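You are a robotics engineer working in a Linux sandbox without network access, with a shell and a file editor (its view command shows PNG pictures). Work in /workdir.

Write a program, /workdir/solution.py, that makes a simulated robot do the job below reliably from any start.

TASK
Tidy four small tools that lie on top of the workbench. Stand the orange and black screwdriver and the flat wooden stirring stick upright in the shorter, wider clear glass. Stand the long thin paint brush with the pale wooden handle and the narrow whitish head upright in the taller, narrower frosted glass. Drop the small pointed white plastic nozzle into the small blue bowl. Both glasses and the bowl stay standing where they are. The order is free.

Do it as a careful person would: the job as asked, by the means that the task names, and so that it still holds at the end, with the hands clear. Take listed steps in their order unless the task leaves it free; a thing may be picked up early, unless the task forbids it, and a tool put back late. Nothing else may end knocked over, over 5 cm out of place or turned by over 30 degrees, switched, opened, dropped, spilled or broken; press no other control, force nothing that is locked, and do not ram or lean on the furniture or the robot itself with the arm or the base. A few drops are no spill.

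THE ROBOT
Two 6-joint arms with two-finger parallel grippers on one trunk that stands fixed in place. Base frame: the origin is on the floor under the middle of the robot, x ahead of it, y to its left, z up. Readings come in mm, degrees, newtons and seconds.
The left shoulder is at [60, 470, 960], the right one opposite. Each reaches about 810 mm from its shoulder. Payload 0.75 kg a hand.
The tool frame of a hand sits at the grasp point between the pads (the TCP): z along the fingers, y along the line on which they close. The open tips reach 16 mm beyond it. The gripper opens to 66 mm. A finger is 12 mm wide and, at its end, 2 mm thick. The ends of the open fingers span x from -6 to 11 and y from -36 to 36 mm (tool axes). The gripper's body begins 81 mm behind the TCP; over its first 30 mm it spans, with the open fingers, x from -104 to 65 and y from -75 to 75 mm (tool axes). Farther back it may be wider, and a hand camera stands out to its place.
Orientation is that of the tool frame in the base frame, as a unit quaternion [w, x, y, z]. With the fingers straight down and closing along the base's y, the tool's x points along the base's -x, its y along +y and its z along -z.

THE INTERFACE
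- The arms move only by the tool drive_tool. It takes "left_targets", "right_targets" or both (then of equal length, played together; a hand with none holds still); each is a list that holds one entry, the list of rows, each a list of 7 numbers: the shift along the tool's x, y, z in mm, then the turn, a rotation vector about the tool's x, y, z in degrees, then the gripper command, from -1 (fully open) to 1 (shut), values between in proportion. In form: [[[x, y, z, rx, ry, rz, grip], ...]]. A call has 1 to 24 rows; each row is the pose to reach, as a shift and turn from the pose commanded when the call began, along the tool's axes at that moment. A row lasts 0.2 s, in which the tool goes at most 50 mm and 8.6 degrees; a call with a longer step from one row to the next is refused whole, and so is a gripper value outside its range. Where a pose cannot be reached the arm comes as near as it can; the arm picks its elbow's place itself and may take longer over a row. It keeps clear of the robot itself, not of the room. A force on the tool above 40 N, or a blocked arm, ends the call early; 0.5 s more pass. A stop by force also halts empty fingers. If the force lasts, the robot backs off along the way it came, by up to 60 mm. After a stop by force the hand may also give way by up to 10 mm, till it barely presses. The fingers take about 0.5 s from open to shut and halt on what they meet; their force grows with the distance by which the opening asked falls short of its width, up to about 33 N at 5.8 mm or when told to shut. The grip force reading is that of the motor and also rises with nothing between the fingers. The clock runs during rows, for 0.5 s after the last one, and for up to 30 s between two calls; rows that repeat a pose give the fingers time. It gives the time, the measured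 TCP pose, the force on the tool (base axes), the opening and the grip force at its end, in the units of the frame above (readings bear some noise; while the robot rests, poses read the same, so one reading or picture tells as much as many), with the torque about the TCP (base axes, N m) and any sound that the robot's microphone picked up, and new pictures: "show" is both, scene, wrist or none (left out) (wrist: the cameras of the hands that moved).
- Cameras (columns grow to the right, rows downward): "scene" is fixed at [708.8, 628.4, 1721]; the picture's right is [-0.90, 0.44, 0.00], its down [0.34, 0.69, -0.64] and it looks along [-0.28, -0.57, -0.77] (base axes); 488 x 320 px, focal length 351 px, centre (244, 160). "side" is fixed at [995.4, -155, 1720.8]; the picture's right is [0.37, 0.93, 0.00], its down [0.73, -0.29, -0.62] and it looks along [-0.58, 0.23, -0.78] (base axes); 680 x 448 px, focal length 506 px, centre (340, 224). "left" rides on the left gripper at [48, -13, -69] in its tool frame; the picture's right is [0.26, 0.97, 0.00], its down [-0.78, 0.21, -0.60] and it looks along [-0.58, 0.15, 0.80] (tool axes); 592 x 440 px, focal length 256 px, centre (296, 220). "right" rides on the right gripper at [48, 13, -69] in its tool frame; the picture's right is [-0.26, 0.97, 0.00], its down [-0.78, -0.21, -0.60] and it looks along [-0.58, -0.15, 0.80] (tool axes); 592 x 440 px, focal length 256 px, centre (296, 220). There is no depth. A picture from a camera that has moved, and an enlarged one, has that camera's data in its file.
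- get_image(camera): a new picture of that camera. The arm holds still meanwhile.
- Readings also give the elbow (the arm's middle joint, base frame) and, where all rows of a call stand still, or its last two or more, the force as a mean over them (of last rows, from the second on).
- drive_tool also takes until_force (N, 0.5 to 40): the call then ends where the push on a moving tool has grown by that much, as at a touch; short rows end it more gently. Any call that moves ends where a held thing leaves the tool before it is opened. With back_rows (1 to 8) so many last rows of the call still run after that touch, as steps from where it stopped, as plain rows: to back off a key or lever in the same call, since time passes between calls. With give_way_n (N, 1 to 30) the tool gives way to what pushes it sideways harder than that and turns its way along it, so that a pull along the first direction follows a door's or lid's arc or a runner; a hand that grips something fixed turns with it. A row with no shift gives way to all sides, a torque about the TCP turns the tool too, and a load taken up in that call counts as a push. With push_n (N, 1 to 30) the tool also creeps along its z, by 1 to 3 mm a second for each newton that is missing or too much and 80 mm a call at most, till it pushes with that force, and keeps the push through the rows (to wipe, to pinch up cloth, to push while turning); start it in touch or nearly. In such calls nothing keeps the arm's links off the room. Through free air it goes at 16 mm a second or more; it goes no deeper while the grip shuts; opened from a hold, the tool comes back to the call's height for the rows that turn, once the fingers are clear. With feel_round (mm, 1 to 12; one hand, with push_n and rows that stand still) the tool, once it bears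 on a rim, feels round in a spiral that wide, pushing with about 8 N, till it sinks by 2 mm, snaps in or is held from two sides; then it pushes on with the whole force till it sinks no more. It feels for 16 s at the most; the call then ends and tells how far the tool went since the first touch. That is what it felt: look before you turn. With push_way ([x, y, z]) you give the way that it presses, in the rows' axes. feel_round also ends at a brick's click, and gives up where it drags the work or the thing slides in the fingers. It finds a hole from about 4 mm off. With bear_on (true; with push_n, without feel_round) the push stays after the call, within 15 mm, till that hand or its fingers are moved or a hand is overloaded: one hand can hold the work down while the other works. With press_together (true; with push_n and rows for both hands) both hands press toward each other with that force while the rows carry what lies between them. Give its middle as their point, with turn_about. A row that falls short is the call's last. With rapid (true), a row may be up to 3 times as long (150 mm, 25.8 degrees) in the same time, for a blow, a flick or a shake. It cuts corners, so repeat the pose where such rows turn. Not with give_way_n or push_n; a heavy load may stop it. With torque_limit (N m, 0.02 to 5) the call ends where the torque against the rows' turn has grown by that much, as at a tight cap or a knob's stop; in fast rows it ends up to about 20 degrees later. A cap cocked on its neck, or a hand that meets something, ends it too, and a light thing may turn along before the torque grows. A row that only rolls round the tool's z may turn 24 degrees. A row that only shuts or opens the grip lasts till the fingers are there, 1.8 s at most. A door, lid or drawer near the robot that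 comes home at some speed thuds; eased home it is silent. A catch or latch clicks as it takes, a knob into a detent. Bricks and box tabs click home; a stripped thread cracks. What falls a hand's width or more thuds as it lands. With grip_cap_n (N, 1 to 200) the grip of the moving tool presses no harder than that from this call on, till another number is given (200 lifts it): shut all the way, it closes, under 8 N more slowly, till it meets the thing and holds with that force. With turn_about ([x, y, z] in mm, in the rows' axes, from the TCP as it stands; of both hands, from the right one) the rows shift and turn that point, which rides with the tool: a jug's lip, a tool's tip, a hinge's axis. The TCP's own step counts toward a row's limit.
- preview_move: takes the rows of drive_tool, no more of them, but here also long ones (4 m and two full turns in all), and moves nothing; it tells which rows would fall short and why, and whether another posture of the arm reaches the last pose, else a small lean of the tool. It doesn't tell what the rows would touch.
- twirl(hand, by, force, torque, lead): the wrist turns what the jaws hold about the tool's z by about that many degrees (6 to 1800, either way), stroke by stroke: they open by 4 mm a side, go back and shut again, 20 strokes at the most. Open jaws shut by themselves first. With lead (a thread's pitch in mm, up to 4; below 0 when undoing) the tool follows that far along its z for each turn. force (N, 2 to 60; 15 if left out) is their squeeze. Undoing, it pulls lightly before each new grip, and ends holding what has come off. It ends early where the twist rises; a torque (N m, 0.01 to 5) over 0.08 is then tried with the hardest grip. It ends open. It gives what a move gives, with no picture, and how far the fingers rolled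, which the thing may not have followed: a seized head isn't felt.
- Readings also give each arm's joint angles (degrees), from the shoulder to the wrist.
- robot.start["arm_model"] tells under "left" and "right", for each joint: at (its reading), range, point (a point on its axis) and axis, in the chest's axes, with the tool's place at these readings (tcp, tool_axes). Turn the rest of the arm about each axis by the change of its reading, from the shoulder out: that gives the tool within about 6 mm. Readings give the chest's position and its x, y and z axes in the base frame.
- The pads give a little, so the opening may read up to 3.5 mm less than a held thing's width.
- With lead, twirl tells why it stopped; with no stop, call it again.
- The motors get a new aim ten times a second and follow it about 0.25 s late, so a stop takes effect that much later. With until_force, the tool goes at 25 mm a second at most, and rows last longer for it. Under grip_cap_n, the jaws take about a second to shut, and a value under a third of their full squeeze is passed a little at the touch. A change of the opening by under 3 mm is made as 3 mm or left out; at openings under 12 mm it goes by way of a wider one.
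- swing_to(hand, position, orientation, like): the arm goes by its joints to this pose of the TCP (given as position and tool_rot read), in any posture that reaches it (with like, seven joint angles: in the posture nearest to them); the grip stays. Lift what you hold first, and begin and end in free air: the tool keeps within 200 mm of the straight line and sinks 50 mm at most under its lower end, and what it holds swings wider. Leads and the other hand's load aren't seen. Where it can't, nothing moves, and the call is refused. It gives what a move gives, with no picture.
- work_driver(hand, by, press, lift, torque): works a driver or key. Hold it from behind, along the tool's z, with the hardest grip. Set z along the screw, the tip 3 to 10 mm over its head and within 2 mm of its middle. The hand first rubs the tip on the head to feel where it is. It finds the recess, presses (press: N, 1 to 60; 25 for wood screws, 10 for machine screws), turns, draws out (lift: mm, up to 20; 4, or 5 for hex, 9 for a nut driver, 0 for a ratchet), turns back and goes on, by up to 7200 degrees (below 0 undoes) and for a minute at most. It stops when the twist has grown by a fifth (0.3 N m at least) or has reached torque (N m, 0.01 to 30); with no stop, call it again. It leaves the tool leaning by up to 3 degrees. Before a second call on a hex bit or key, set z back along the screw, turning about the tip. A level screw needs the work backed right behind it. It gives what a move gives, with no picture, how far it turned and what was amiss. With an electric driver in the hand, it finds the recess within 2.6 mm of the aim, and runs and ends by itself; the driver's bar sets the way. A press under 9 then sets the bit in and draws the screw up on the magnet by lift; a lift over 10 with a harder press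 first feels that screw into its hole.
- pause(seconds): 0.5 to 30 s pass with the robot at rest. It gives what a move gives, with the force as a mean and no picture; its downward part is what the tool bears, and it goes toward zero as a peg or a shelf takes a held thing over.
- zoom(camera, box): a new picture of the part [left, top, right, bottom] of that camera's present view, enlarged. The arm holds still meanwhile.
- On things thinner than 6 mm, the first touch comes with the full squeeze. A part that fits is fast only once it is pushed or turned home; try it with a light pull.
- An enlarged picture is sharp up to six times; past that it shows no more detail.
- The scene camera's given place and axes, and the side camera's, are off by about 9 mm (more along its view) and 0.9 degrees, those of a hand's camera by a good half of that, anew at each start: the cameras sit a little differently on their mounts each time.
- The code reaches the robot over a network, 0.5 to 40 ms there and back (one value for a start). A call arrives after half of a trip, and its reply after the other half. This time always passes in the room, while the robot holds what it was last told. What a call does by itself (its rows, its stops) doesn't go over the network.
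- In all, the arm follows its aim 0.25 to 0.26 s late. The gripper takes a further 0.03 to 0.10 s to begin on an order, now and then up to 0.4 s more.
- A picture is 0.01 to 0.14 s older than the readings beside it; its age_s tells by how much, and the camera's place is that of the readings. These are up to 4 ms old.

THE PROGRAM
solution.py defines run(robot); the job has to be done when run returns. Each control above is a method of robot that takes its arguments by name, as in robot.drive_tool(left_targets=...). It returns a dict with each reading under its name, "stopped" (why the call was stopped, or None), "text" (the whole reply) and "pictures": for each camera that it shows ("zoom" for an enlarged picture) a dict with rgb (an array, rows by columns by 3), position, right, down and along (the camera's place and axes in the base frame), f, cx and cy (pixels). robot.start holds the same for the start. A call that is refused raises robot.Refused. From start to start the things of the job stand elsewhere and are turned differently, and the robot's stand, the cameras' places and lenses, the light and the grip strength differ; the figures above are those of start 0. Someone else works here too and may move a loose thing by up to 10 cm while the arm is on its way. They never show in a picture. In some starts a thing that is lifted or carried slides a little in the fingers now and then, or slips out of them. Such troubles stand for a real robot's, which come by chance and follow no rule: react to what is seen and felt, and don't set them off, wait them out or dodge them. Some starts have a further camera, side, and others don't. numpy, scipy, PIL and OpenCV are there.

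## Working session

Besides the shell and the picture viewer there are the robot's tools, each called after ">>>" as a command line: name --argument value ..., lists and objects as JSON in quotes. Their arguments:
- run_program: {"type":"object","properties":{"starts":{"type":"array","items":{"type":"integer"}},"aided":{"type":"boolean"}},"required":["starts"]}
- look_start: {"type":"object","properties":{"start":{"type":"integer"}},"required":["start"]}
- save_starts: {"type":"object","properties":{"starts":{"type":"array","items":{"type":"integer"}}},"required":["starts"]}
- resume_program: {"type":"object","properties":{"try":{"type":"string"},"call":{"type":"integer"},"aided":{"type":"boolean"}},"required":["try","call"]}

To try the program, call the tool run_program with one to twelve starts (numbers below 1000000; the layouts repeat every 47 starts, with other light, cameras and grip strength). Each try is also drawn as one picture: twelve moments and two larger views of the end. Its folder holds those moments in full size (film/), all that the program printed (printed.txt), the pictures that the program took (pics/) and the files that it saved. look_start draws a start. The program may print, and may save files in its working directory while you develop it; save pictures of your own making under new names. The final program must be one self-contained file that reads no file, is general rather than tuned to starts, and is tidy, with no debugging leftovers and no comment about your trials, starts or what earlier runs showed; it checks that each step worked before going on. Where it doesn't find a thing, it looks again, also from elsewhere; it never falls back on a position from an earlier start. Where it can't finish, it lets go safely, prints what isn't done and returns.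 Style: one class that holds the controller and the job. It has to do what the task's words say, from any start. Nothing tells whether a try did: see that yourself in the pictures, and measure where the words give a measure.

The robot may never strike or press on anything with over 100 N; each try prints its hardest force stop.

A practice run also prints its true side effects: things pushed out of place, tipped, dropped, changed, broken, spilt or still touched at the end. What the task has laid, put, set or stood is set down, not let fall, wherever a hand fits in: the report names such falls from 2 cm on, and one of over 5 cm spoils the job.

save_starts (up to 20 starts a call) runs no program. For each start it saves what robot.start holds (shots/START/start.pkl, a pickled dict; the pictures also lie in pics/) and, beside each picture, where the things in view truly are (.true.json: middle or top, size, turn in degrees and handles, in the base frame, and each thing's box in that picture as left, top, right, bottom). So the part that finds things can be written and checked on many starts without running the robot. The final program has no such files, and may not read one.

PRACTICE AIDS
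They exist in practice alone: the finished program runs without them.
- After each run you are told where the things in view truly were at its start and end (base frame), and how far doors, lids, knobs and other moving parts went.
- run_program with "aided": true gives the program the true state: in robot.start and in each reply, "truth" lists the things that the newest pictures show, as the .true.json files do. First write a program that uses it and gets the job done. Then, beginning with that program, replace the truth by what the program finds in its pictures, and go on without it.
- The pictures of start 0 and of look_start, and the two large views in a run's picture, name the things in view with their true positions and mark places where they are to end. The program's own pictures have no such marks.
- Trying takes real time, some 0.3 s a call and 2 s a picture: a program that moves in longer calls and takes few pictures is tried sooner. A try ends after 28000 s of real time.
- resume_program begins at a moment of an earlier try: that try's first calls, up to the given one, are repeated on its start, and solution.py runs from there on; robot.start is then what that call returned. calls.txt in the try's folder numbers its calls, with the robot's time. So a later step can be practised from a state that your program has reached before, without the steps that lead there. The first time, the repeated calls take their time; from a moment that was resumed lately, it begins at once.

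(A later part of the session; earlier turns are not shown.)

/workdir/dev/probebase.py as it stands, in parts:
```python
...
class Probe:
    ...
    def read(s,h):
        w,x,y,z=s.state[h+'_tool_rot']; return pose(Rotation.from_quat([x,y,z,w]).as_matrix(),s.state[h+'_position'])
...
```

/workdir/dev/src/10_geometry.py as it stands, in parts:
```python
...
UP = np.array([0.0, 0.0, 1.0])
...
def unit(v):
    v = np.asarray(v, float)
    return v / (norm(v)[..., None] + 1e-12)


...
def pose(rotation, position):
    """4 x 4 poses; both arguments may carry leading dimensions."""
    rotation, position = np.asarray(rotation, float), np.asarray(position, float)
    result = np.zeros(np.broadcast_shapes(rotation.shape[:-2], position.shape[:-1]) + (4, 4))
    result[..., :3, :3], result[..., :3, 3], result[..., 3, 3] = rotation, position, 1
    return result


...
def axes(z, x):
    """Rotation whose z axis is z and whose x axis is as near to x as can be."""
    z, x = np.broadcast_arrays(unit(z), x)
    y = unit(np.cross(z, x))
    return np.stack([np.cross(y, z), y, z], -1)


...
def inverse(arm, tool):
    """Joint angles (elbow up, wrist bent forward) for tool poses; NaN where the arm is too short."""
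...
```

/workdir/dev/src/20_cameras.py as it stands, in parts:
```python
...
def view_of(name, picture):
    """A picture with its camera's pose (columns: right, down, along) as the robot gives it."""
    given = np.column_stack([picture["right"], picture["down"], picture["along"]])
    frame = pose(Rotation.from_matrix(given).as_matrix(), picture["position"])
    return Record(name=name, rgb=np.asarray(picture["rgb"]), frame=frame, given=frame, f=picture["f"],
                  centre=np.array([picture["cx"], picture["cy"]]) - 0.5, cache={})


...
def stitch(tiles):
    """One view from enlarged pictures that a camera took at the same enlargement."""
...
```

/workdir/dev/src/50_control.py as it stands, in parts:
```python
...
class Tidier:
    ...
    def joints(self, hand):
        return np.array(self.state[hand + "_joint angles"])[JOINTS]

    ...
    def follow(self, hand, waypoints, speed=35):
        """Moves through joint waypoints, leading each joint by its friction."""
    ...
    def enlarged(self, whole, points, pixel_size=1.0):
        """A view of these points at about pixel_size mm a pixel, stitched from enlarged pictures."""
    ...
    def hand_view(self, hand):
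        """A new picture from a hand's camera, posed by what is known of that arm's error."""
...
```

>>> run_program --starts '[4]' --aided true

```text
start 4: the program ran to its end; ended at 24 s after 37 calls; force stops 0; side effects: none; picture: runs/008_start4/film.png
truly, at the start (base frame, mm): sash brush middle [460.0, 310.0, 922.0], turned -178.0 degrees; frosted glass middle [569.0, 239.0, 938.0], turned 1.0 degrees; cross screwdriver middle [474.0, 127.0, 895.0], turned -153.0 degrees; drinking glass middle [636.0, 13.0, 929.0], turned 12.0 degrees; stirring stick middle [475.0, -63.0, 882.0], turned 0.0 degrees; cartridge nozzle middle [562.0, -115.0, 887.0], turned -165.0 degrees; small bowl middle [734.0, -149.0, 902.0], turned 77.0 degrees; cordless driver bit middle [420.0, 362.0, 908.0], turned to -0.5 degrees (shut 0.0, open 360.0)
truly, at the end (base frame, mm): sash brush middle [460.0, 310.0, 922.0], turned -178.0 degrees; frosted glass middle [569.0, 239.0, 938.0], turned 1.0 degrees; cross screwdriver middle [474.0, 127.0, 895.0], turned -153.0 degrees; drinking glass middle [636.0, 13.0, 929.0], turned 12.0 degrees; stirring stick middle [475.0, -63.0, 882.0], turned 0.0 degrees; cartridge nozzle middle [562.0, -115.0, 887.0], turned -165.0 degrees; small bowl middle [734.0, -149.0, 902.0], turned 77.0 degrees; cordless driver bit middle [420.0, 362.0, 908.0], turned to -0.5 degrees (shut 0.0, open 360.0); cordless driver trigger middle [497.0, 426.0, 909.0], slid to -0.0 (shut 0.0, open 8.0); cordless driver middle [510.0, 434.0, 909.0], turned -170.0 degrees; cordless driver direction switch middle [546.0, 348.0, 907.0], slid to 0.0 (shut 0.0, open 14.0); battery pack A middle [507.0, 543.0, 911.0], turned -170.0 degrees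; battery pack A latch middle [548.0, 553.0, 911.0], turned to 0.0 degrees (shut 0.0, open 60.0)
truly, parts that move: cordless driver bit turns from 0 (shut) to 360 (open) degrees: -0.5 at the start, -0.5 to -0.5 on the way, -0.5 at the end; cordless driver trigger slides from 0 (shut) to 8 (open) mm: -0 at the start, -0 to -0 on the way, -0 at the end; cordless driver direction switch slides from 0 (shut) to 14 (open) mm: 0 at the start, 0 to 0 on the way, 0 at the end; battery pack A latch turns from 0 (shut) to 60 (open) degrees: 0 at the start, 0 to 0 on the way, 0 at the end
   settle right 2.0 0.6 [ 0.5  0.5 -0.7 -0.5  0.5  0.3] [-1. -1.  1.  0. -1. -1.] [0. 0. 0. 0. 0. 0.]
   settle right 2.7 0.2 [ 0.3  0.2 -0.1 -0.  -0.1  0.4] [ 1.  1. -1. -1.  1.  1.] [ 0.3  0.2 -0.3 -0.5  0.3  0.2]
   settle right 0.5 0.2 [ 0.  -0.  -0.1  0.1 -0.1  0.1] [ 1.  1. -1. -1.  1.  1.] [ 0.6  0.4 -0.3 -0.5  0.3  0.5]
   settle left 3.5 0.7 [ 0.7 -0.4 -0.2 -0.6  0.2  0.3] [-1. -1.  1.  0. -1. -1.] [0. 0. 0. 0. 0. 0.]
   settle left 2.8 0.5 [ 0.6  0.4 -0.3 -0.2  0.2  0.4] [ 1. -1. -1. -1.  1.  1.] [ 0.4 -0.4 -0.1 -0.5  0.1  0.2]
   settle left 3.4 0.2 [ 0.   0.4  0.1 -0.  -0.3  0.1] [ 1.  1. -1. -1.  1.  1.] [ 0.9 -0.2 -0.3 -0.7  0.3  0.5]
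   settle left 0.3 0.3 [-0.1  0.1 -0.1  0.1  0.1  0.1] [ 1.  1.  1. -1. -1.  1.] [ 0.9  0.1 -0.3 -0.7  0.1  0.5]
   settle left 4.0 0.6 [ 0.4  0.8 -0.5 -0.2  0.2  0. ] [ 1.  1. -1. -1. -1.  1.] [ 0.  0. -0. -0.  0.  0.]
   settle left 1.0 0.1 [-0.2 -0.   0.1 -0.   0.   0. ] [ 1.  1. -1. -1.  1.  1.] [ 0.4  0.7 -0.4 -0.2  0.1  0. ]
   settle left 5.6 0.5 [ 0.8 -0.1 -0.8 -0.5  0.7  0.5] [-1. -1.  1. -1. -1.  1.] [ 0.  0. -0. -0.  0.  0.]
   settle left 2.8 0.4 [ 0.5  0.  -0.1 -0.1 -0.   0.2] [ 1. -1. -1. -1.  1.  1.] [ 0.4  0.  -0.4 -0.4  0.3  0.4]
   settle left 1.3 0.4 [-0.2  0.  -0.1  0.  -0.1 -0.4] [ 1. -1. -1. -1.  1.  1.] [ 0.8  0.  -0.4 -0.4  0.3  0.6]
   settle left 5.0 0.6 [ 0.9 -0.  -0.8 -0.5  0.8  0.5] [-1. -1. -1. -1.  1.  1.] [ 0.  0. -0. -0.  0.  0.]
   settle left 2.6 0.6 [ 0.8  0.1 -0.1 -0.5 -0.2  0.4] [ 1. -1. -1. -1.  1.  1.] [ 0.5  0.  -0.7 -0.4  0.7  0.5]
   settle left 2.1 0.3 [-0.2  0.2  0.1  0.1 -0.2  0. ] [ 1. -1. -1. -1. -1.  1.] [ 1.2  0.  -0.7 -0.9  0.6  0.8]
   settle left 0.8 0.4 [-0.2  0.2 -0.1  0.3  0.1 -0.3] [-1.  1.  1. -1. -1.  1.] [ 1.1  0.1 -0.6 -0.9  0.5  0.8]
   settle right 5.3 0.4 [ 0.3  0.2  0.6 -0.2 -0.6  0.1] [ 1.  1. -1. -1.  1.  1.] [ 0.  0. -0. -0.  0.  0.]
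   settle right 2.5 0.1 [-0.1 -0.1 -0.3  0.1  0.4  0. ] [ 1.  1.  1. -1. -1.  1.] [ 0.2  0.2  0.3 -0.2 -0.3  0. ]
   settle right 0.7 0.2 [-0.  -0.3  0.7  0.1 -0.5  0.1] [-1.  1. -1. -1.  1.  1.] [ 0.2  0.2  0.2 -0.2 -0.1  0. ]
   settle right 3.5 0.7 [ 0.7  0.3 -0.1 -0.5  0.2  0.4] [-1. -1.  1. -1. -1.  1.] [ 0.  0.  0. -0. -0.  0.]
   settle right 2.1 0.1 [ 0.2  0.3 -0.3 -0.1  0.   0.1] [ 1.  1. -1. -1.  1.  1.] [ 0.3  0.1 -0.1 -0.5  0.1  0.4]
   settle right 0.8 0.3 [-0.  -0.   0.1 -0.  -0.2  0. ] [ 1.  1. -1. -1.  1.  1.] [ 0.5  0.4 -0.4 -0.5  0.1  0.4]
```

```bash
cd /workdir; ls; ls dev dev/src runs; wc dev/src/*
```

```text
dev
pics
runs
shots
solution.py
start0
dev:
a.png
b.png
c.png
common.py
kin0.py
meas.pkl
probe2.py
probe3.py
probe4.py
probe5.py
probebase.py
reg0.py
scene0.png
side0.png
side1.png
side2.png
src
t_meas.py
t_meas2.py
t_reg.py
t_tip.py
views0.pkl

dev/src:
10_geometry.py
20_cameras.py
50_control.py

runs:
003_start0
004_start0
005_start1
005_start2
006_start1
006_start2
007_start0
008_start4
  149   836  6465 dev/src/10_geometry.py
  208  1326 10618 dev/src/20_cameras.py
  110   585  5698 dev/src/50_control.py
  467  2747 22781 total
```

```bash
cd /workdir/dev; cat src/10_geometry.py src/20_cameras.py
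```

```text
import cv2
import numpy as np
from types import SimpleNamespace as Record
from scipy.optimize import least_squares
from scipy.spatial.transform import Rotation

UP = np.array([0.0, 0.0, 1.0])
HANDS = ("left", "right")
BENCH_HEIGHT = 880.0  # nominal; refined from the pictures
JOINTS = [0, 1, 3, 4, 5, 6]  # the third of the seven listed joints does not move
POINTING_AHEAD = np.array([[0.0, 0.0, 1.0], [0.0, 1.0, 0.0], [-1.0, 0.0, 0.0]])


# ---------------------------------------------------------------- poses and arms

def norm(v):
    return np.linalg.norm(v, axis=-1)


def unit(v):
    v = np.asarray(v, float)
    return v / (norm(v)[..., None] + 1e-12)


def heading(degrees):
    """Level unit vectors at these angles from the base's x."""
    a = np.radians(degrees)
    return np.stack([np.cos(a), np.sin(a), np.zeros_like(a)], -1)


def turn(vector):
    """Rotation matrix of a rotation vector in degrees."""
    return Rotation.from_rotvec(vector, degrees=True).as_matrix()


def turn_of(matrix):
    return Rotation.from_matrix(matrix).as_rotvec(degrees=True)


def pose(rotation, position):
    """4 x 4 poses; both arguments may carry leading dimensions."""
    rotation, position = np.asarray(rotation, float), np.asarray(position, float)
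    result = np.zeros(np.broadcast_shapes(rotation.shape[:-2], position.shape[:-1]) + (4, 4))
    result[..., :3, :3], result[..., :3, 3], result[..., 3, 3] = rotation, position, 1
    return result


def shifted(frame, shift):
    return pose(frame[..., :3, :3], frame[..., :3, 3] + shift)


def placed(frame, points):
    """Points (n, 3) given in a frame, or in each of many, in the base frame."""
    return points @ np.swapaxes(frame[..., :3, :3], -1, -2) + frame[..., None, :3, 3]


def axes(z, x):
    """Rotation whose z axis is z and whose x axis is as near to x as can be."""
    z, x = np.broadcast_arrays(unit(z), x)
    y = unit(np.cross(z, x))
    return np.stack([np.cross(y, z), y, z], -1)


def gap(a, b):
    """Distance and angle between two poses."""
    return norm(b[:3, 3] - a[:3, 3]), norm(turn_of(a[:3, :3].T @ b[:3, :3]))


def between(a, b, fractions):
    """Poses on the straight way from a to b."""
    fractions = np.asarray(fractions, float)[:, None]
    rotation = a[:3, :3] @ turn(fractions * turn_of(a[:3, :3].T @ b[:3, :3]))
    return pose(rotation, a[:3, 3] + fractions * (b[:3, 3] - a[:3, 3]))


def arm_from_model(model, chest):
    point, at = np.array(model["point"]) + chest, np.array(model["at"])
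    upper, sign = point[3] - point[1], np.sign(model["axis"][0][2])
    return Record(shoulder=point[1], upper=norm(upper), fore=norm(point[5] - point[3]),
                  hand=norm(np.array(model["tcp"]) + chest - point[5]),
                  rise=np.degrees(np.arctan2(upper[2], upper @ heading(sign * at[0]))) + at[1],
                  sign=sign, range=np.array(model["range"])[JOINTS])


def forearm_axes(arm, q):
    angles = np.stack([arm.sign * q[..., 0], q[..., 1] + q[..., 2] - 90], -1)
    matrix = Rotation.from_euler("ZY", angles.reshape(-1, 2), degrees=True).as_matrix()
    return matrix.reshape(q.shape[:-1] + (3, 3))


def forward(arm, q):
    """Tool pose, elbow and wrist at the joint angles q (..., 6)."""
    rise = np.radians(arm.rise - q[..., 1:2])
    elbow = arm.shoulder + arm.upper * (heading(arm.sign * q[..., 0]) * np.cos(rise) + UP * np.sin(rise))
    forearm = forearm_axes(arm, q)
    wrist = elbow + arm.fore * forearm[..., 0]
    angles = (q[..., 3:] * [arm.sign, 1, arm.sign]).reshape(-1, 3)
    bend = Rotation.from_euler("XYX", angles, degrees=True).as_matrix().reshape(forearm.shape)
    rotation = forearm @ bend @ POINTING_AHEAD
    return pose(rotation, wrist + arm.hand * rotation[..., 2]), elbow, wrist


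def inverse(arm, tool):
    """Joint angles (elbow up, wrist bent forward) for tool poses; NaN where the arm is too short."""
    wrist = tool[..., :3, 3] - arm.hand * tool[..., :3, 2] - arm.shoulder
    reach = norm(wrist)
    with np.errstate(invalid="ignore"):
        above = np.degrees(np.arccos((reach ** 2 + arm.upper ** 2 - arm.fore ** 2) / (2 * reach * arm.upper)))
        below = np.degrees(np.arccos((reach ** 2 + arm.fore ** 2 - arm.upper ** 2) / (2 * reach * arm.fore)))
    slope = np.degrees(np.arcsin(wrist[..., 2] / reach))
    q = np.zeros(reach.shape + (6,))
    q[..., 0] = arm.sign * np.degrees(np.arctan2(wrist[..., 1], wrist[..., 0]))
    q[..., 1] = arm.rise - slope - above
    q[..., 2] = 90 - q[..., 1] - slope + below
    m = np.swapaxes(forearm_axes(arm, np.nan_to_num(q)), -1, -2) @ tool[..., :3, :3] @ POINTING_AHEAD.T
    q[..., 3] = arm.sign * np.degrees(np.arctan2(m[..., 1, 0], -m[..., 2, 0]))
    q[..., 4] = np.degrees(np.arccos(np.clip(m[..., 0, 0], -1, 1)))
    q[..., 5] = arm.sign * np.degrees(np.arctan2(m[..., 0, 1], m[..., 0, 2]))
    return q


def joint_room(arm, q):
    """Degrees left to the nearest joint limit, a straight elbow or a straight wrist."""
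    to_limit = np.minimum(q - arm.range[:, 0], arm.range[:, 1] - q).min(-1)
    to_straight = np.minimum(q[..., 2] - (90 - arm.rise) - 10, q[..., 4] - 10)
    return np.nan_to_num(np.minimum(to_limit, to_straight), nan=-90)


def friction_lead(arm, q, way):
    """How far (degrees) a command must run ahead of each joint that last moved the given way."""
    load = np.clip(norm((forward(arm, q)[2] - arm.shoulder)[..., :2]) - 330, -50, 280)[..., None]
    band = np.array([0.15, 0.7, 0.4, 0.15, 0.3, 0.15]) + load * np.array([0, 0.0025, 0, 0, 0, 0])
    sag = np.array([0, 0.2, 0, 0, 0.2, 0]) + load * np.array([0, 0.006, 0, 0, 0, 0])
    return way * band - sag


def eased(waypoints, arm, speed):
    """Rows of joint angles through the waypoints, starting and ending gently."""
    dense = np.concatenate([np.linspace(a, b, 12, endpoint=False) for a, b in zip(waypoints, waypoints[1:])]
                           + [waypoints[-1:]])
    tools = forward(arm, dense)[0]
    turns = norm(turn_of(np.swapaxes(tools[:-1, :3, :3], 1, 2) @ tools[1:, :3, :3]))
    steps = np.max([norm(np.diff(tools[:, :3, 3], axis=0)) / speed, turns * 5.5 / speed,
                    np.abs(np.diff(dense, axis=0)).max(1) * 4 / speed], 0)
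    covered = np.concatenate([[0], np.cumsum(steps + 1e-6)])
    pace = np.ones(int(covered[-1]) + 1 + 2 * (covered[-1] > 1))
    pace[[0, -1]] = 0.4
    marks = np.cumsum(pace) / pace.sum() * covered[-1]
    return np.stack([np.interp(marks, covered, column) for column in dense.T], -1)


# ---------------------------------------------------------------- cameras, aligned on the bench's grain

MAP_CORNER, MAP_SHAPE = np.array([150.0, -400.0]), (800, 1050)  # top view of the bench, 1 mm a pixel
PATCH = 40


def view_of(name, picture):
    """A picture with its camera's pose (columns: right, down, along) as the robot gives it."""
    given = np.column_stack([picture["right"], picture["down"], picture["along"]])
    frame = pose(Rotation.from_matrix(given).as_matrix(), picture["position"])
    return Record(name=name, rgb=np.asarray(picture["rgb"]), frame=frame, given=frame, f=picture["f"],
                  centre=np.array([picture["cx"], picture["cy"]]) - 0.5, cache={})


def project(view, points, frame=None):
    """Pixels and depths of points in the base frame."""
    frame = view.frame if frame is None else frame
    local = (points - frame[:3, 3]) @ frame[:3, :3]
    return local[..., :2] / np.maximum(local[..., 2:], 1) * view.f + view.centre, local[..., 2]


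def on_level(view, pixels, height, frame=None):
    """Where the rays of these pixels meet a level plane."""
    frame = view.frame if frame is None else frame
    local = np.concatenate([(pixels - view.centre) / view.f, np.ones(pixels.shape[:-1] + (1,))], -1)
    ray = local @ frame[:3, :3].T
    return frame[:3, 3] + ray * (height - frame[2, 3]) / np.minimum(ray[..., 2:], -1e-3)


def inside(view, pixels, margin=0):
    rows, columns = view.rgb.shape[:2]
    return np.all((pixels >= margin) & (pixels <= np.array([columns, rows]) - 1 - margin), -1)


def lookup(image, pixels):
    """Interpolated image values at pixels (..., 2); zero outside the picture."""
    flat = pixels.reshape(-1, 2).astype(np.float32)
    padded = np.concatenate([flat, np.zeros((1024 - len(flat) % 1024, 2), np.float32)]).reshape(-1, 1024, 2)
    values = cv2.remap(image, padded, None, cv2.INTER_LINEAR)
    return values.reshape((-1,) + image.shape[2:])[:len(flat)].reshape(pixels.shape[:-1] + image.shape[2:])


def blur(image, sigma):
    return cv2.GaussianBlur(image, (0, 0), sigma)


def map_points(cells, height):
    """Base-frame points of map cells (row, column)."""
    cells = np.asarray(cells, float)
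    return np.concatenate([cells + MAP_CORNER, np.full(cells.shape[:-1] + (1,), height)], -1)


def shades(rgb):
    """Logarithmic lightness, yellowness and redness."""
    r, g, b = np.moveaxis(np.log(np.asarray(rgb, np.float32) + 8), -1, 0)
    return np.stack([(r + g + b) / 3, (r + g) / 2 - b, r - g], -1)


def wood_colour(view, height):
    """The bench's shade in this picture: the commonest light, yellowish one where the bench may be."""
    cells = np.mgrid[150:MAP_SHAPE[0]:8, 150:MAP_SHAPE[1] - 100:8].reshape(2, -1).T
    pixels, depth = project(view, map_points(cells, height))
    seen = shades(lookup(view.rgb, pixels[inside(view, pixels) & (depth > 20)]))
    seen = seen[(seen[:, 0] > 4.5) & (seen[:, 1] > 0.15) & (seen[:, 1] < 0.8) & (seen[:, 2] > 0.02)]
    if len(seen) < 20:
        return np.array([5.2, 0.4, 0.16], np.float32)
    return np.median(seen[seen[:, 0] >= np.percentile(seen[:, 0], 30)], 0)


def top_view(view, height):
    """The bench's fine grain and paint spots from above, with a weight that is zero where hidden."""
    if "grain" not in view.cache:
        off = shades(blur(view.rgb, 0.8)) - view.wood
        bench = (off[..., 0] > -0.45) & (off[..., 1] < 0.25) & (np.abs(off[..., 2] - 0.3 * off[..., 1]) < 0.1)
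        light = np.log(view.rgb[..., 1].astype(np.float32) + view.rgb[..., 2] + 10)
        view.cache["grain"] = light, cv2.erode(bench.astype(np.float32), np.ones((5, 5)))
    to_camera = np.linalg.inv(view.frame)[:3] @ np.array(
        [[0, 1, MAP_CORNER[0]], [1, 0, MAP_CORNER[1]], [0, 0, height], [0, 0, 1]])
    lens = np.array([[view.f, 0, view.centre[0]], [0, view.f, view.centre[1]], [0, 0, 1]])
    light, bench = (cv2.warpPerspective(image, lens @ to_camera, MAP_SHAPE[::-1],
                                        flags=cv2.INTER_LINEAR | cv2.WARP_INVERSE_MAP)
                    for image in view.cache["grain"])
    rows, columns = np.ogrid[:MAP_SHAPE[0], :MAP_SHAPE[1]]
    depth = (to_camera[2, 0] * columns + to_camera[2, 1] * rows + to_camera[2, 2]).astype(np.float32)
    pixel_area = depth * depth * depth / np.float32(view.f ** 2 * (view.frame[2, 3] - height))
    bench = ((bench > 0.99) & (depth > 20) & (pixel_area < 9)).astype(np.float32)
    fine, coarse = (blur(light * bench, s) / (blur(bench, s) + 1e-4) for s in (0.9, 4))
    return np.clip(fine - coarse, -0.07, 0.07) * bench, bench / (1 + pixel_area * pixel_area)


def match_patches(top, reference, radius, most=220):
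    """Cells of a top view, and the cells of the reference where the same grain lies."""
    (grain, weight), (known, known_weight) = top, reference
    half = PATCH // 2
    filled = cv2.blur((weight > 0).astype(np.float32), (PATCH, PATCH))
    stride = int(np.clip(np.sqrt(np.sum((filled > 0.7) & (known_weight > 0)) / most), 8, 40))
    edge = half + radius
    cells = np.mgrid[edge:MAP_SHAPE[0] - edge:stride, edge:MAP_SHAPE[1] - edge:stride].reshape(2, -1).T
    pairs = []
    for row, column in cells[(filled[tuple(cells.T)] > 0.7) & (known_weight[tuple(cells.T)] > 0)]:
        patch = grain[row - half:row + half + 1, column - half:column + half + 1]
        window = known[row - edge:row + edge + 1, column - edge:column + edge + 1]
        score = cv2.matchTemplate(window, patch, cv2.TM_CCORR_NORMED)
        i, j = np.unravel_index(np.argmax(score), score.shape)
        if score[i, j] > 0.3 and 0 < min(i, j) and max(i, j) < 2 * radius:
            s = score[i - 1:i + 2, j - 1:j + 2]
            slope = np.array([s[2, 1] - s[0, 1], s[1, 2] - s[1, 0]]) / 2
            bend = np.array([s[2, 1] + s[0, 1], s[1, 2] + s[1, 0]]) - 2 * s[1, 1]
            if bend.max() < -0.012:
                pairs.append([row, column, *(np.array([row + i, column + j]) - radius - slope / bend)])
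    pairs = np.array(pairs, float).reshape(-1, 4)
    return pairs[:, :2], pairs[:, 2:]


def agreeing(cells, others, tolerance):
    """Marks the matches that one view of a plane explains."""
    if len(cells) < 8:
        return np.zeros(len(cells), bool)
    warp, marks = cv2.findHomography(cells, others, cv2.RANSAC, tolerance, maxIters=20000, confidence=0.999)
    return np.zeros(len(cells), bool) if warp is None else marks.ravel() > 0


def nudged(frame, change):
    """A pose turned about its own origin (degrees) and shifted (mm), in base axes."""
    return pose(turn(change[:3]) @ frame[:3, :3], frame[:3, 3] + change[3:6])


def softened(errors):
    """Residuals whose squares grow only logarithmically."""
    return np.sign(errors) * np.sqrt(np.log1p(errors ** 2))


def align(view, bench_map, height):
    """Corrects the view's pose so that its grain falls on the map; returns the number of matches."""
    start, best = view.frame, (0, view.frame)
    retries = [sign * axis for axis in np.eye(3) * 4 for sign in (1, -1)]
    for radius, change in [(14, np.zeros(3)), (55, np.zeros(3))] + [(35, turned) for turned in retries]:
        view.frame = pose(turn(change) @ start[:3, :3], start[:3, 3])
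        for reach, tolerance in ((radius, 2.5), (9, 1.5), (4, 1.0)):
            cells, others = match_patches(top_view(view, height), bench_map, reach)
            good = agreeing(cells, others, tolerance)
            if good.sum() < 10:
                break
            pixels, depth = project(view, map_points(cells[good], height))
            targets, noise = map_points(others[good], height), 0.5 + 0.4 * view.f / depth[:, None]

            def misfit(x):
                errors = (project(view, targets, nudged(start, x))[0] - pixels) / noise
                return np.concatenate([softened(errors).ravel(), x[:3] / 3, x[3:] / 6])

            guess = np.concatenate([turn_of(view.frame[:3, :3] @ start[:3, :3].T), (view.frame - start)[:3, 3]])
            view.frame = nudged(start, least_squares(misfit, guess, method="lm").x)
        else:
            shift, angle = gap(view.given, view.frame)
            if shift < 60 and angle < 12 and good.sum() > best[0]:
                best = good.sum(), view.frame
            if best[0] >= 35 and good.mean() > 0.55:
                break
    view.frame = best[1]
    return best[0]


def merge(tops):
    total = sum(weight for _, weight in tops)
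    return sum(grain * weight for grain, weight in tops) / (total + 1e-6), total


def adjust(views, height):
    """Fits the poses of all views, and the bench's height, to each other and to the given poses."""
    tops, links = [top_view(view, height) for view in views], []
    for i, first in enumerate(views):
        for j, second in enumerate(views[:i]):
            cells, others = match_patches(tops[i], tops[j], 8, most=90)
            good = agreeing(cells, others, 1.2)
            if good.sum() >= 12:
                pixels, depth = project(second, map_points(others[good], height))
                links.append((i, j, project(first, map_points(cells[good], height))[0], pixels,
                              0.5 + 0.6 * second.f / depth[:, None]))
    doubt = np.array([[2.5] * 3 + [6.0] * 3 if view.name in HANDS else [0.55] * 3 + [6.0] * 3 for view in views])

    def misfit(x):
        changes = x[:-1].reshape(-1, 6)
        frames = [nudged(view.given, change) for view, change in zip(views, changes)]
        parts = [(changes / doubt).ravel(), [(x[-1] - BENCH_HEIGHT) / 3]]
        for i, j, pixels, others, noise in links:
            seen = project(views[j], on_level(views[i], pixels, x[-1], frames[i]), frames[j])[0]
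            parts.append(softened((seen - others) / noise).ravel())
        return np.concatenate(parts)

    guess = [[*turn_of(v.frame[:3, :3] @ v.given[:3, :3].T), *(v.frame - v.given)[:3, 3]] for v in views]
    x = least_squares(misfit, np.append(guess, height), method="lm", max_nfev=1500).x
    for view, change in zip(views, x[:-1].reshape(-1, 6)):
        view.frame = nudged(view.given, change)
    return x[-1]


def stitch(tiles):
    """One view from enlarged pictures that a camera took at the same enlargement."""
    centre = np.max([tile.centre for tile in tiles], 0)
    corners = [np.round(centre - tile.centre).astype(int) for tile in tiles]
    rows, columns = tiles[0].rgb.shape[:2]
    right, bottom = np.max(corners, 0)
    rgb = np.zeros((bottom + rows, right + columns, 3), np.uint8)
    for tile, (left, top) in zip(tiles, corners):
        rgb[top:top + rows, left:left + columns] = tile.rgb
    return Record(**{**vars(tiles[0]), "rgb": rgb, "centre": centre, "cache": {}})
```

```bash
cd /workdir/dev; cat src/50_control.py probe5.py common.py t_reg.py
```

```text
# ---------------------------------------------------------------- the controller and the job

class Tidier:
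    def __init__(self, robot):
        self.robot = robot
        self.state = dict(robot.start)
        self.random = np.random.default_rng(0)
        self.arms, self.cameras = {}, {}
        for name, picture in robot.start["pictures"].items():
            self.cameras[name] = view_of(name, picture)
        for hand in HANDS:
            arm = self.arms[hand] = arm_from_model(self.state["arm_model"][hand], np.array(self.state["chest position"]))
            arm.command, arm.aim = self.tool(hand), self.joints(hand)
            arm.way, arm.trim, arm.opening = np.zeros(6), np.zeros(6), FULL_OPENING
            arm.mount = np.linalg.inv(arm.command) @ self.cameras[hand].given  # the camera in the tool frame
            arm.error = np.eye(4)  # true tool pose = read tool pose @ error
        self.fixed = [name for name in self.cameras if name not in HANDS]
        self.height = BENCH_HEIGHT
        self.map = None

    # ------------------------------------------------------------ moving

    def tool(self, hand):
        """The tool pose as the motors read it."""
        w, x, y, z = self.state[hand + "_tool_rot"]
        return pose(Rotation.from_quat([x, y, z, w]).as_matrix(), self.state[hand + "_position"])

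    def joints(self, hand):
        return np.array(self.state[hand + "_joint angles"])[JOINTS]

    def drive(self, hand, poses, **options):
        """Commands these poses, one a row; False if the robot stopped early."""
        arm, rows = self.arms[hand], []
        for target in poses:
            last = rows[-1] if rows else arm.command
            count = int(np.max(np.array(gap(last, target)) / [48, 8.2])) + 1
            rows.extend(between(last, target, np.arange(1, count + 1) / count))
        grip = 1 - 2 * arm.opening / FULL_OPENING
        for part in np.array_split(np.array(rows), -(-len(rows) // 24)):
            steps = np.linalg.inv(arm.command) @ part
            table = np.column_stack([steps[:, :3, 3], turn_of(steps[:, :3, :3]), np.full(len(part), grip)])
            self.state.update(self.robot.drive_tool(**{hand + "_targets": [table.tolist()]}, **options))
            if self.state["stopped"]:
                print(f"{hand} hand stopped: {self.state['stopped']}")
                arm.command, arm.aim, arm.trim = self.tool(hand), self.joints(hand), np.zeros(6)
                return False
            arm.command = part[-1]
        return True

    def follow(self, hand, waypoints, speed=35):
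        """Moves through joint waypoints, leading each joint by its friction."""
        arm, commands = self.arms[hand], []
        for q in eased(np.array([arm.aim, *waypoints]), arm, speed):
            arm.way = np.where(np.abs(q - arm.aim) > 0.08, np.sign(q - arm.aim), arm.way)
            arm.aim = q
            commands.append(q + arm.trim + friction_lead(arm, q, arm.way))
        return self.drive(hand, forward(arm, np.array(commands))[0])

    def settle(self, hand, tolerance=2.0):
        """Trims the command in free air until the readings show the pose aimed at."""
        arm = self.arms[hand]
        for _ in range(5):
            distance, angle = gap(self.tool(hand), forward(arm, arm.aim)[0])
            print('   settle', hand, round(distance, 1), round(angle, 1), (arm.aim - self.joints(hand)).round(1), arm.way, arm.trim.round(1))  # DEV
            if distance < tolerance and angle < tolerance / 2:
                return
            miss = np.clip(arm.aim - self.joints(hand), -2, 2)
            miss[np.abs(miss) < 0.12] = 0
            turning = miss * arm.way < 0
            arm.trim = np.clip(arm.trim + np.where(turning, 0.5, 0.9) * miss, -3, 3)
            arm.way = np.where(miss != 0, np.sign(miss), arm.way)
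            if not self.drive(hand, [forward(arm, arm.aim + arm.trim + friction_lead(arm, arm.aim, arm.way))[0]]):
                return

    # ------------------------------------------------------------ looking

    def enlarged(self, whole, points, pixel_size=1.0):
        """A view of these points at about pixel_size mm a pixel, stitched from enlarged pictures."""
        pixels, depth = project(whole, points)
        size = np.array(whole.rgb.shape[1::-1])
        low, high = np.maximum(pixels.min(0), 0), np.minimum(pixels.max(0), size)
        if depth.min() < 20 or np.any(high - low < 4):
            return None
        times = int(np.clip(round(depth.mean() / whole.f / pixel_size), 1, 6))
        if times == 1 and whole.name in HANDS:
            return whole
        tile = size / times
        count = np.ceil((high - low) / tile - 0.05).clip(1).astype(int)
        span = count * np.floor(tile)
        first = np.round(np.clip((low + high - span) / 2, 0, size - span))
        tiles = []
        for index in np.ndindex(*count):
            corner = np.minimum(first + index * np.floor(tile), np.floor(size - tile))
            reply = self.robot.zoom(camera=whole.name, box=[*corner.tolist(), *(corner + tile).tolist()])
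            tiles.append(view_of(whole.name, reply["pictures"]["zoom"]))
        view = stitch(tiles)
        view.frame, view.given = whole.frame, whole.given
        view.wood = wood_colour(view, self.height)
        return view

    def hand_view(self, hand):
        """A new picture from a hand's camera, posed by what is known of that arm's error."""
        arm = self.arms[hand]
        view = view_of(hand, self.robot.get_image(camera=hand)["pictures"][hand])
        view.tool = self.tool(hand)
        view.frame = view.tool @ arm.error @ arm.mount
        view.wood = wood_colour(view, self.height)
        return view

FULL_OPENING=66.0
import pickle
def run(robot):
    s=Tidier(robot); out=dict(truth=robot.start.get('truth'),start=robot.start,views=[])
    area=np.array([[x,y,z] for x in(220,800) for y in(-320,520) for z in(880,980)],float)
    def look(h,target,dist,tilt):
        a=s.arms[h]; o=unit((np.array(target)-a.shoulder)*[1,1,0])
        t=np.radians(tilt); R=axes(o*np.sin(t)-UP*np.cos(t),-o)
        cam=np.array(target)-dist*R@unit([-.45,0,.8]); q=inverse(a,pose(R,cam-R@[48,0,-69]))
        a.trim*=0
        s.follow(h,[q],45); s.settle(h); v=s.hand_view(h); v.q=q; out['views'].append(v); return v
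    def fixed():
        for c in s.fixed: out['views'].append(s.enlarged(s.cameras[c],area))
    look('right',[480,-200,880],400,3); look('left',[480,330,880],400,0)
    fixed()
    look('left',[520,60,880],400,10); look('left',[560,260,880],400,10); look('left',[480,330,880],400,0)
    look('right',[520,60,880],400,10); look('right',[560,-120,880],400,10)
    pickle.dump(out,open('survey.pkl','wb'))
import pickle, json, glob, os, numpy as np, cv2
def load(n):
    s=pickle.load(open(f'/workdir/shots/{n}/start.pkl','rb'))
    tr={}
    for f in glob.glob(f'/workdir/shots/{n}/pics/*.true.json'):
        for t in json.load(open(f))['things']: tr[t['name']]=t
    return s,tr
def sheet(ims,cols,path,scale=1):
    h=max(i.shape[0] for i in ims); w=max(i.shape[1] for i in ims)
    rows=(len(ims)+cols-1)//cols
    S=np.zeros((rows*h,cols*w,3),np.uint8)
    for k,i in enumerate(ims):
        if i.ndim==2: i=np.dstack([i]*3)
        S[k//cols*h:k//cols*h+i.shape[0],k%cols*w:k%cols*w+i.shape[1]]=i
    if scale!=1: S=cv2.resize(S,None,fx=scale,fy=scale,interpolation=cv2.INTER_CUBIC if scale>1 else cv2.INTER_AREA)
    cv2.imwrite(path,S[...,::-1])
import sys,time
for f in ('10_geometry','20_cameras'): exec(open(f'src/{f}.py').read())
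from common import *
np.set_printoptions(precision=1,suppress=True,linewidth=220)
log=pickle.load(open(f'../runs/{sys.argv[1]}/log.pkl','rb'))
fixed={};hand=[];st={}
for n,k,r in log:
    st.update(r)
    if n=='zoom' and k['camera'] not in HANDS: fixed.setdefault(k['camera'],[]).append(view_of(k['camera'],r['pictures']['zoom']))
    if n=='get_image': v=view_of(k['camera'],r['pictures'][k['camera']]); v.q=np.array(st[v.name+'_joint angles'])[JOINTS]; hand.append(v)
fixed=[stitch(t) for t in fixed.values()]
H=880.
for v in fixed+hand: v.wood=wood_colour(v,H)
def rep(v,n=''): 
    d=np.linalg.inv(v.given)@v.frame
    print(v.name,n,'rot',turn_of(v.frame[:3,:3]@v.given[:3,:3].T),'pos',(v.frame-v.given)[:3,3],getattr(v,'q',''),v.wood.round(2).tolist())
t=time.time()
tops=[top_view(fixed[0],H)]; print(time.time()-t)
done=[fixed[0]]
for v in fixed[1:]+hand[:6]:
    t=time.time(); n=align(v,merge(tops),H); rep(v,f'{n} {time.time()-t:.1f}s'); 
    if n: tops.append(top_view(v,H)); done.append(v)
for it in range(2):
    t=time.time(); H=adjust(done,H); print('H',H,time.time()-t)
    for v in done: rep(v)
M=merge([top_view(v,H) for v in done])
for v in hand[6:]:
    t=time.time(); n=align(v,M,H); rep(v,f'{n} {time.time()-t:.1f}s'); 
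sheet([np.clip(128+M[0]*2500,0,255).astype(np.uint8)],1,'a.png')
pickle.dump((fixed,hand,H),open('views0.pkl','wb'))
```

```bash
cd /workdir/dev; cat > probe5.py <<'EOF'

import pickle
def run(robot):
    s=Tidier(robot); out=dict(truth=robot.start.get('truth'),start=robot.start,views=[],big=[],log=[])
    area=np.array([[x,y,z] for x in(220,800) for y in(-320,520) for z in(880,980)],float)
    def look(h,target,dist,tilt):
        a=s.arms[h]; o=unit((np.array(target)-a.shoulder)*[1,1,0])
        t=np.radians(tilt); R=axes(o*np.sin(t)-UP*np.cos(t),-o)
        cam=np.array(target)-dist*R@unit([-.45,0,.8]); q=inverse(a,pose(R,cam-R@[48,0,-69]))
        s.follow(h,[q],45); v=s.hand_view(h); v.q=q; v.read=s.joints(h); out['views'].append(v)
        b=stitch([view_of(h,robot.zoom(camera=h,box=[i*296,j*220,i*296+296,j*220+220])['pictures']['zoom']) for i in(0,1) for j in (0,1)])
        b.tool=v.tool; out['big'].append(b)
        return v
    def fixed():
        for c in s.fixed: out['views'].append(s.enlarged(s.cameras[c],area))
    look('right',[480,-200,880],400,3); look('left',[480,330,880],400,0)
    fixed()
    look('left',[520,60,880],400,10); look('left',[560,260,880],400,10); look('left',[480,330,880],400,0)
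    look('right',[520,60,880],400,10); look('right',[560,-120,880],400,10)
    pickle.dump(out,open('survey.pkl','wb'))
EOF
sed -i 's/^BENCH_HEIGHT = 880.0.*/&\nFULL_OPENING = 66.0/' src/10_geometry.py
cat src/10_geometry.py src/20_cameras.py src/50_control.py probe5.py | grep -v '# DEV' > ../solution.py; python -c "import ast;ast.parse(open('../solution.py').read())"; df -h /workdir | tail -1
```

```text
/dev/vda        252G  1.9G   80G   3% /
```

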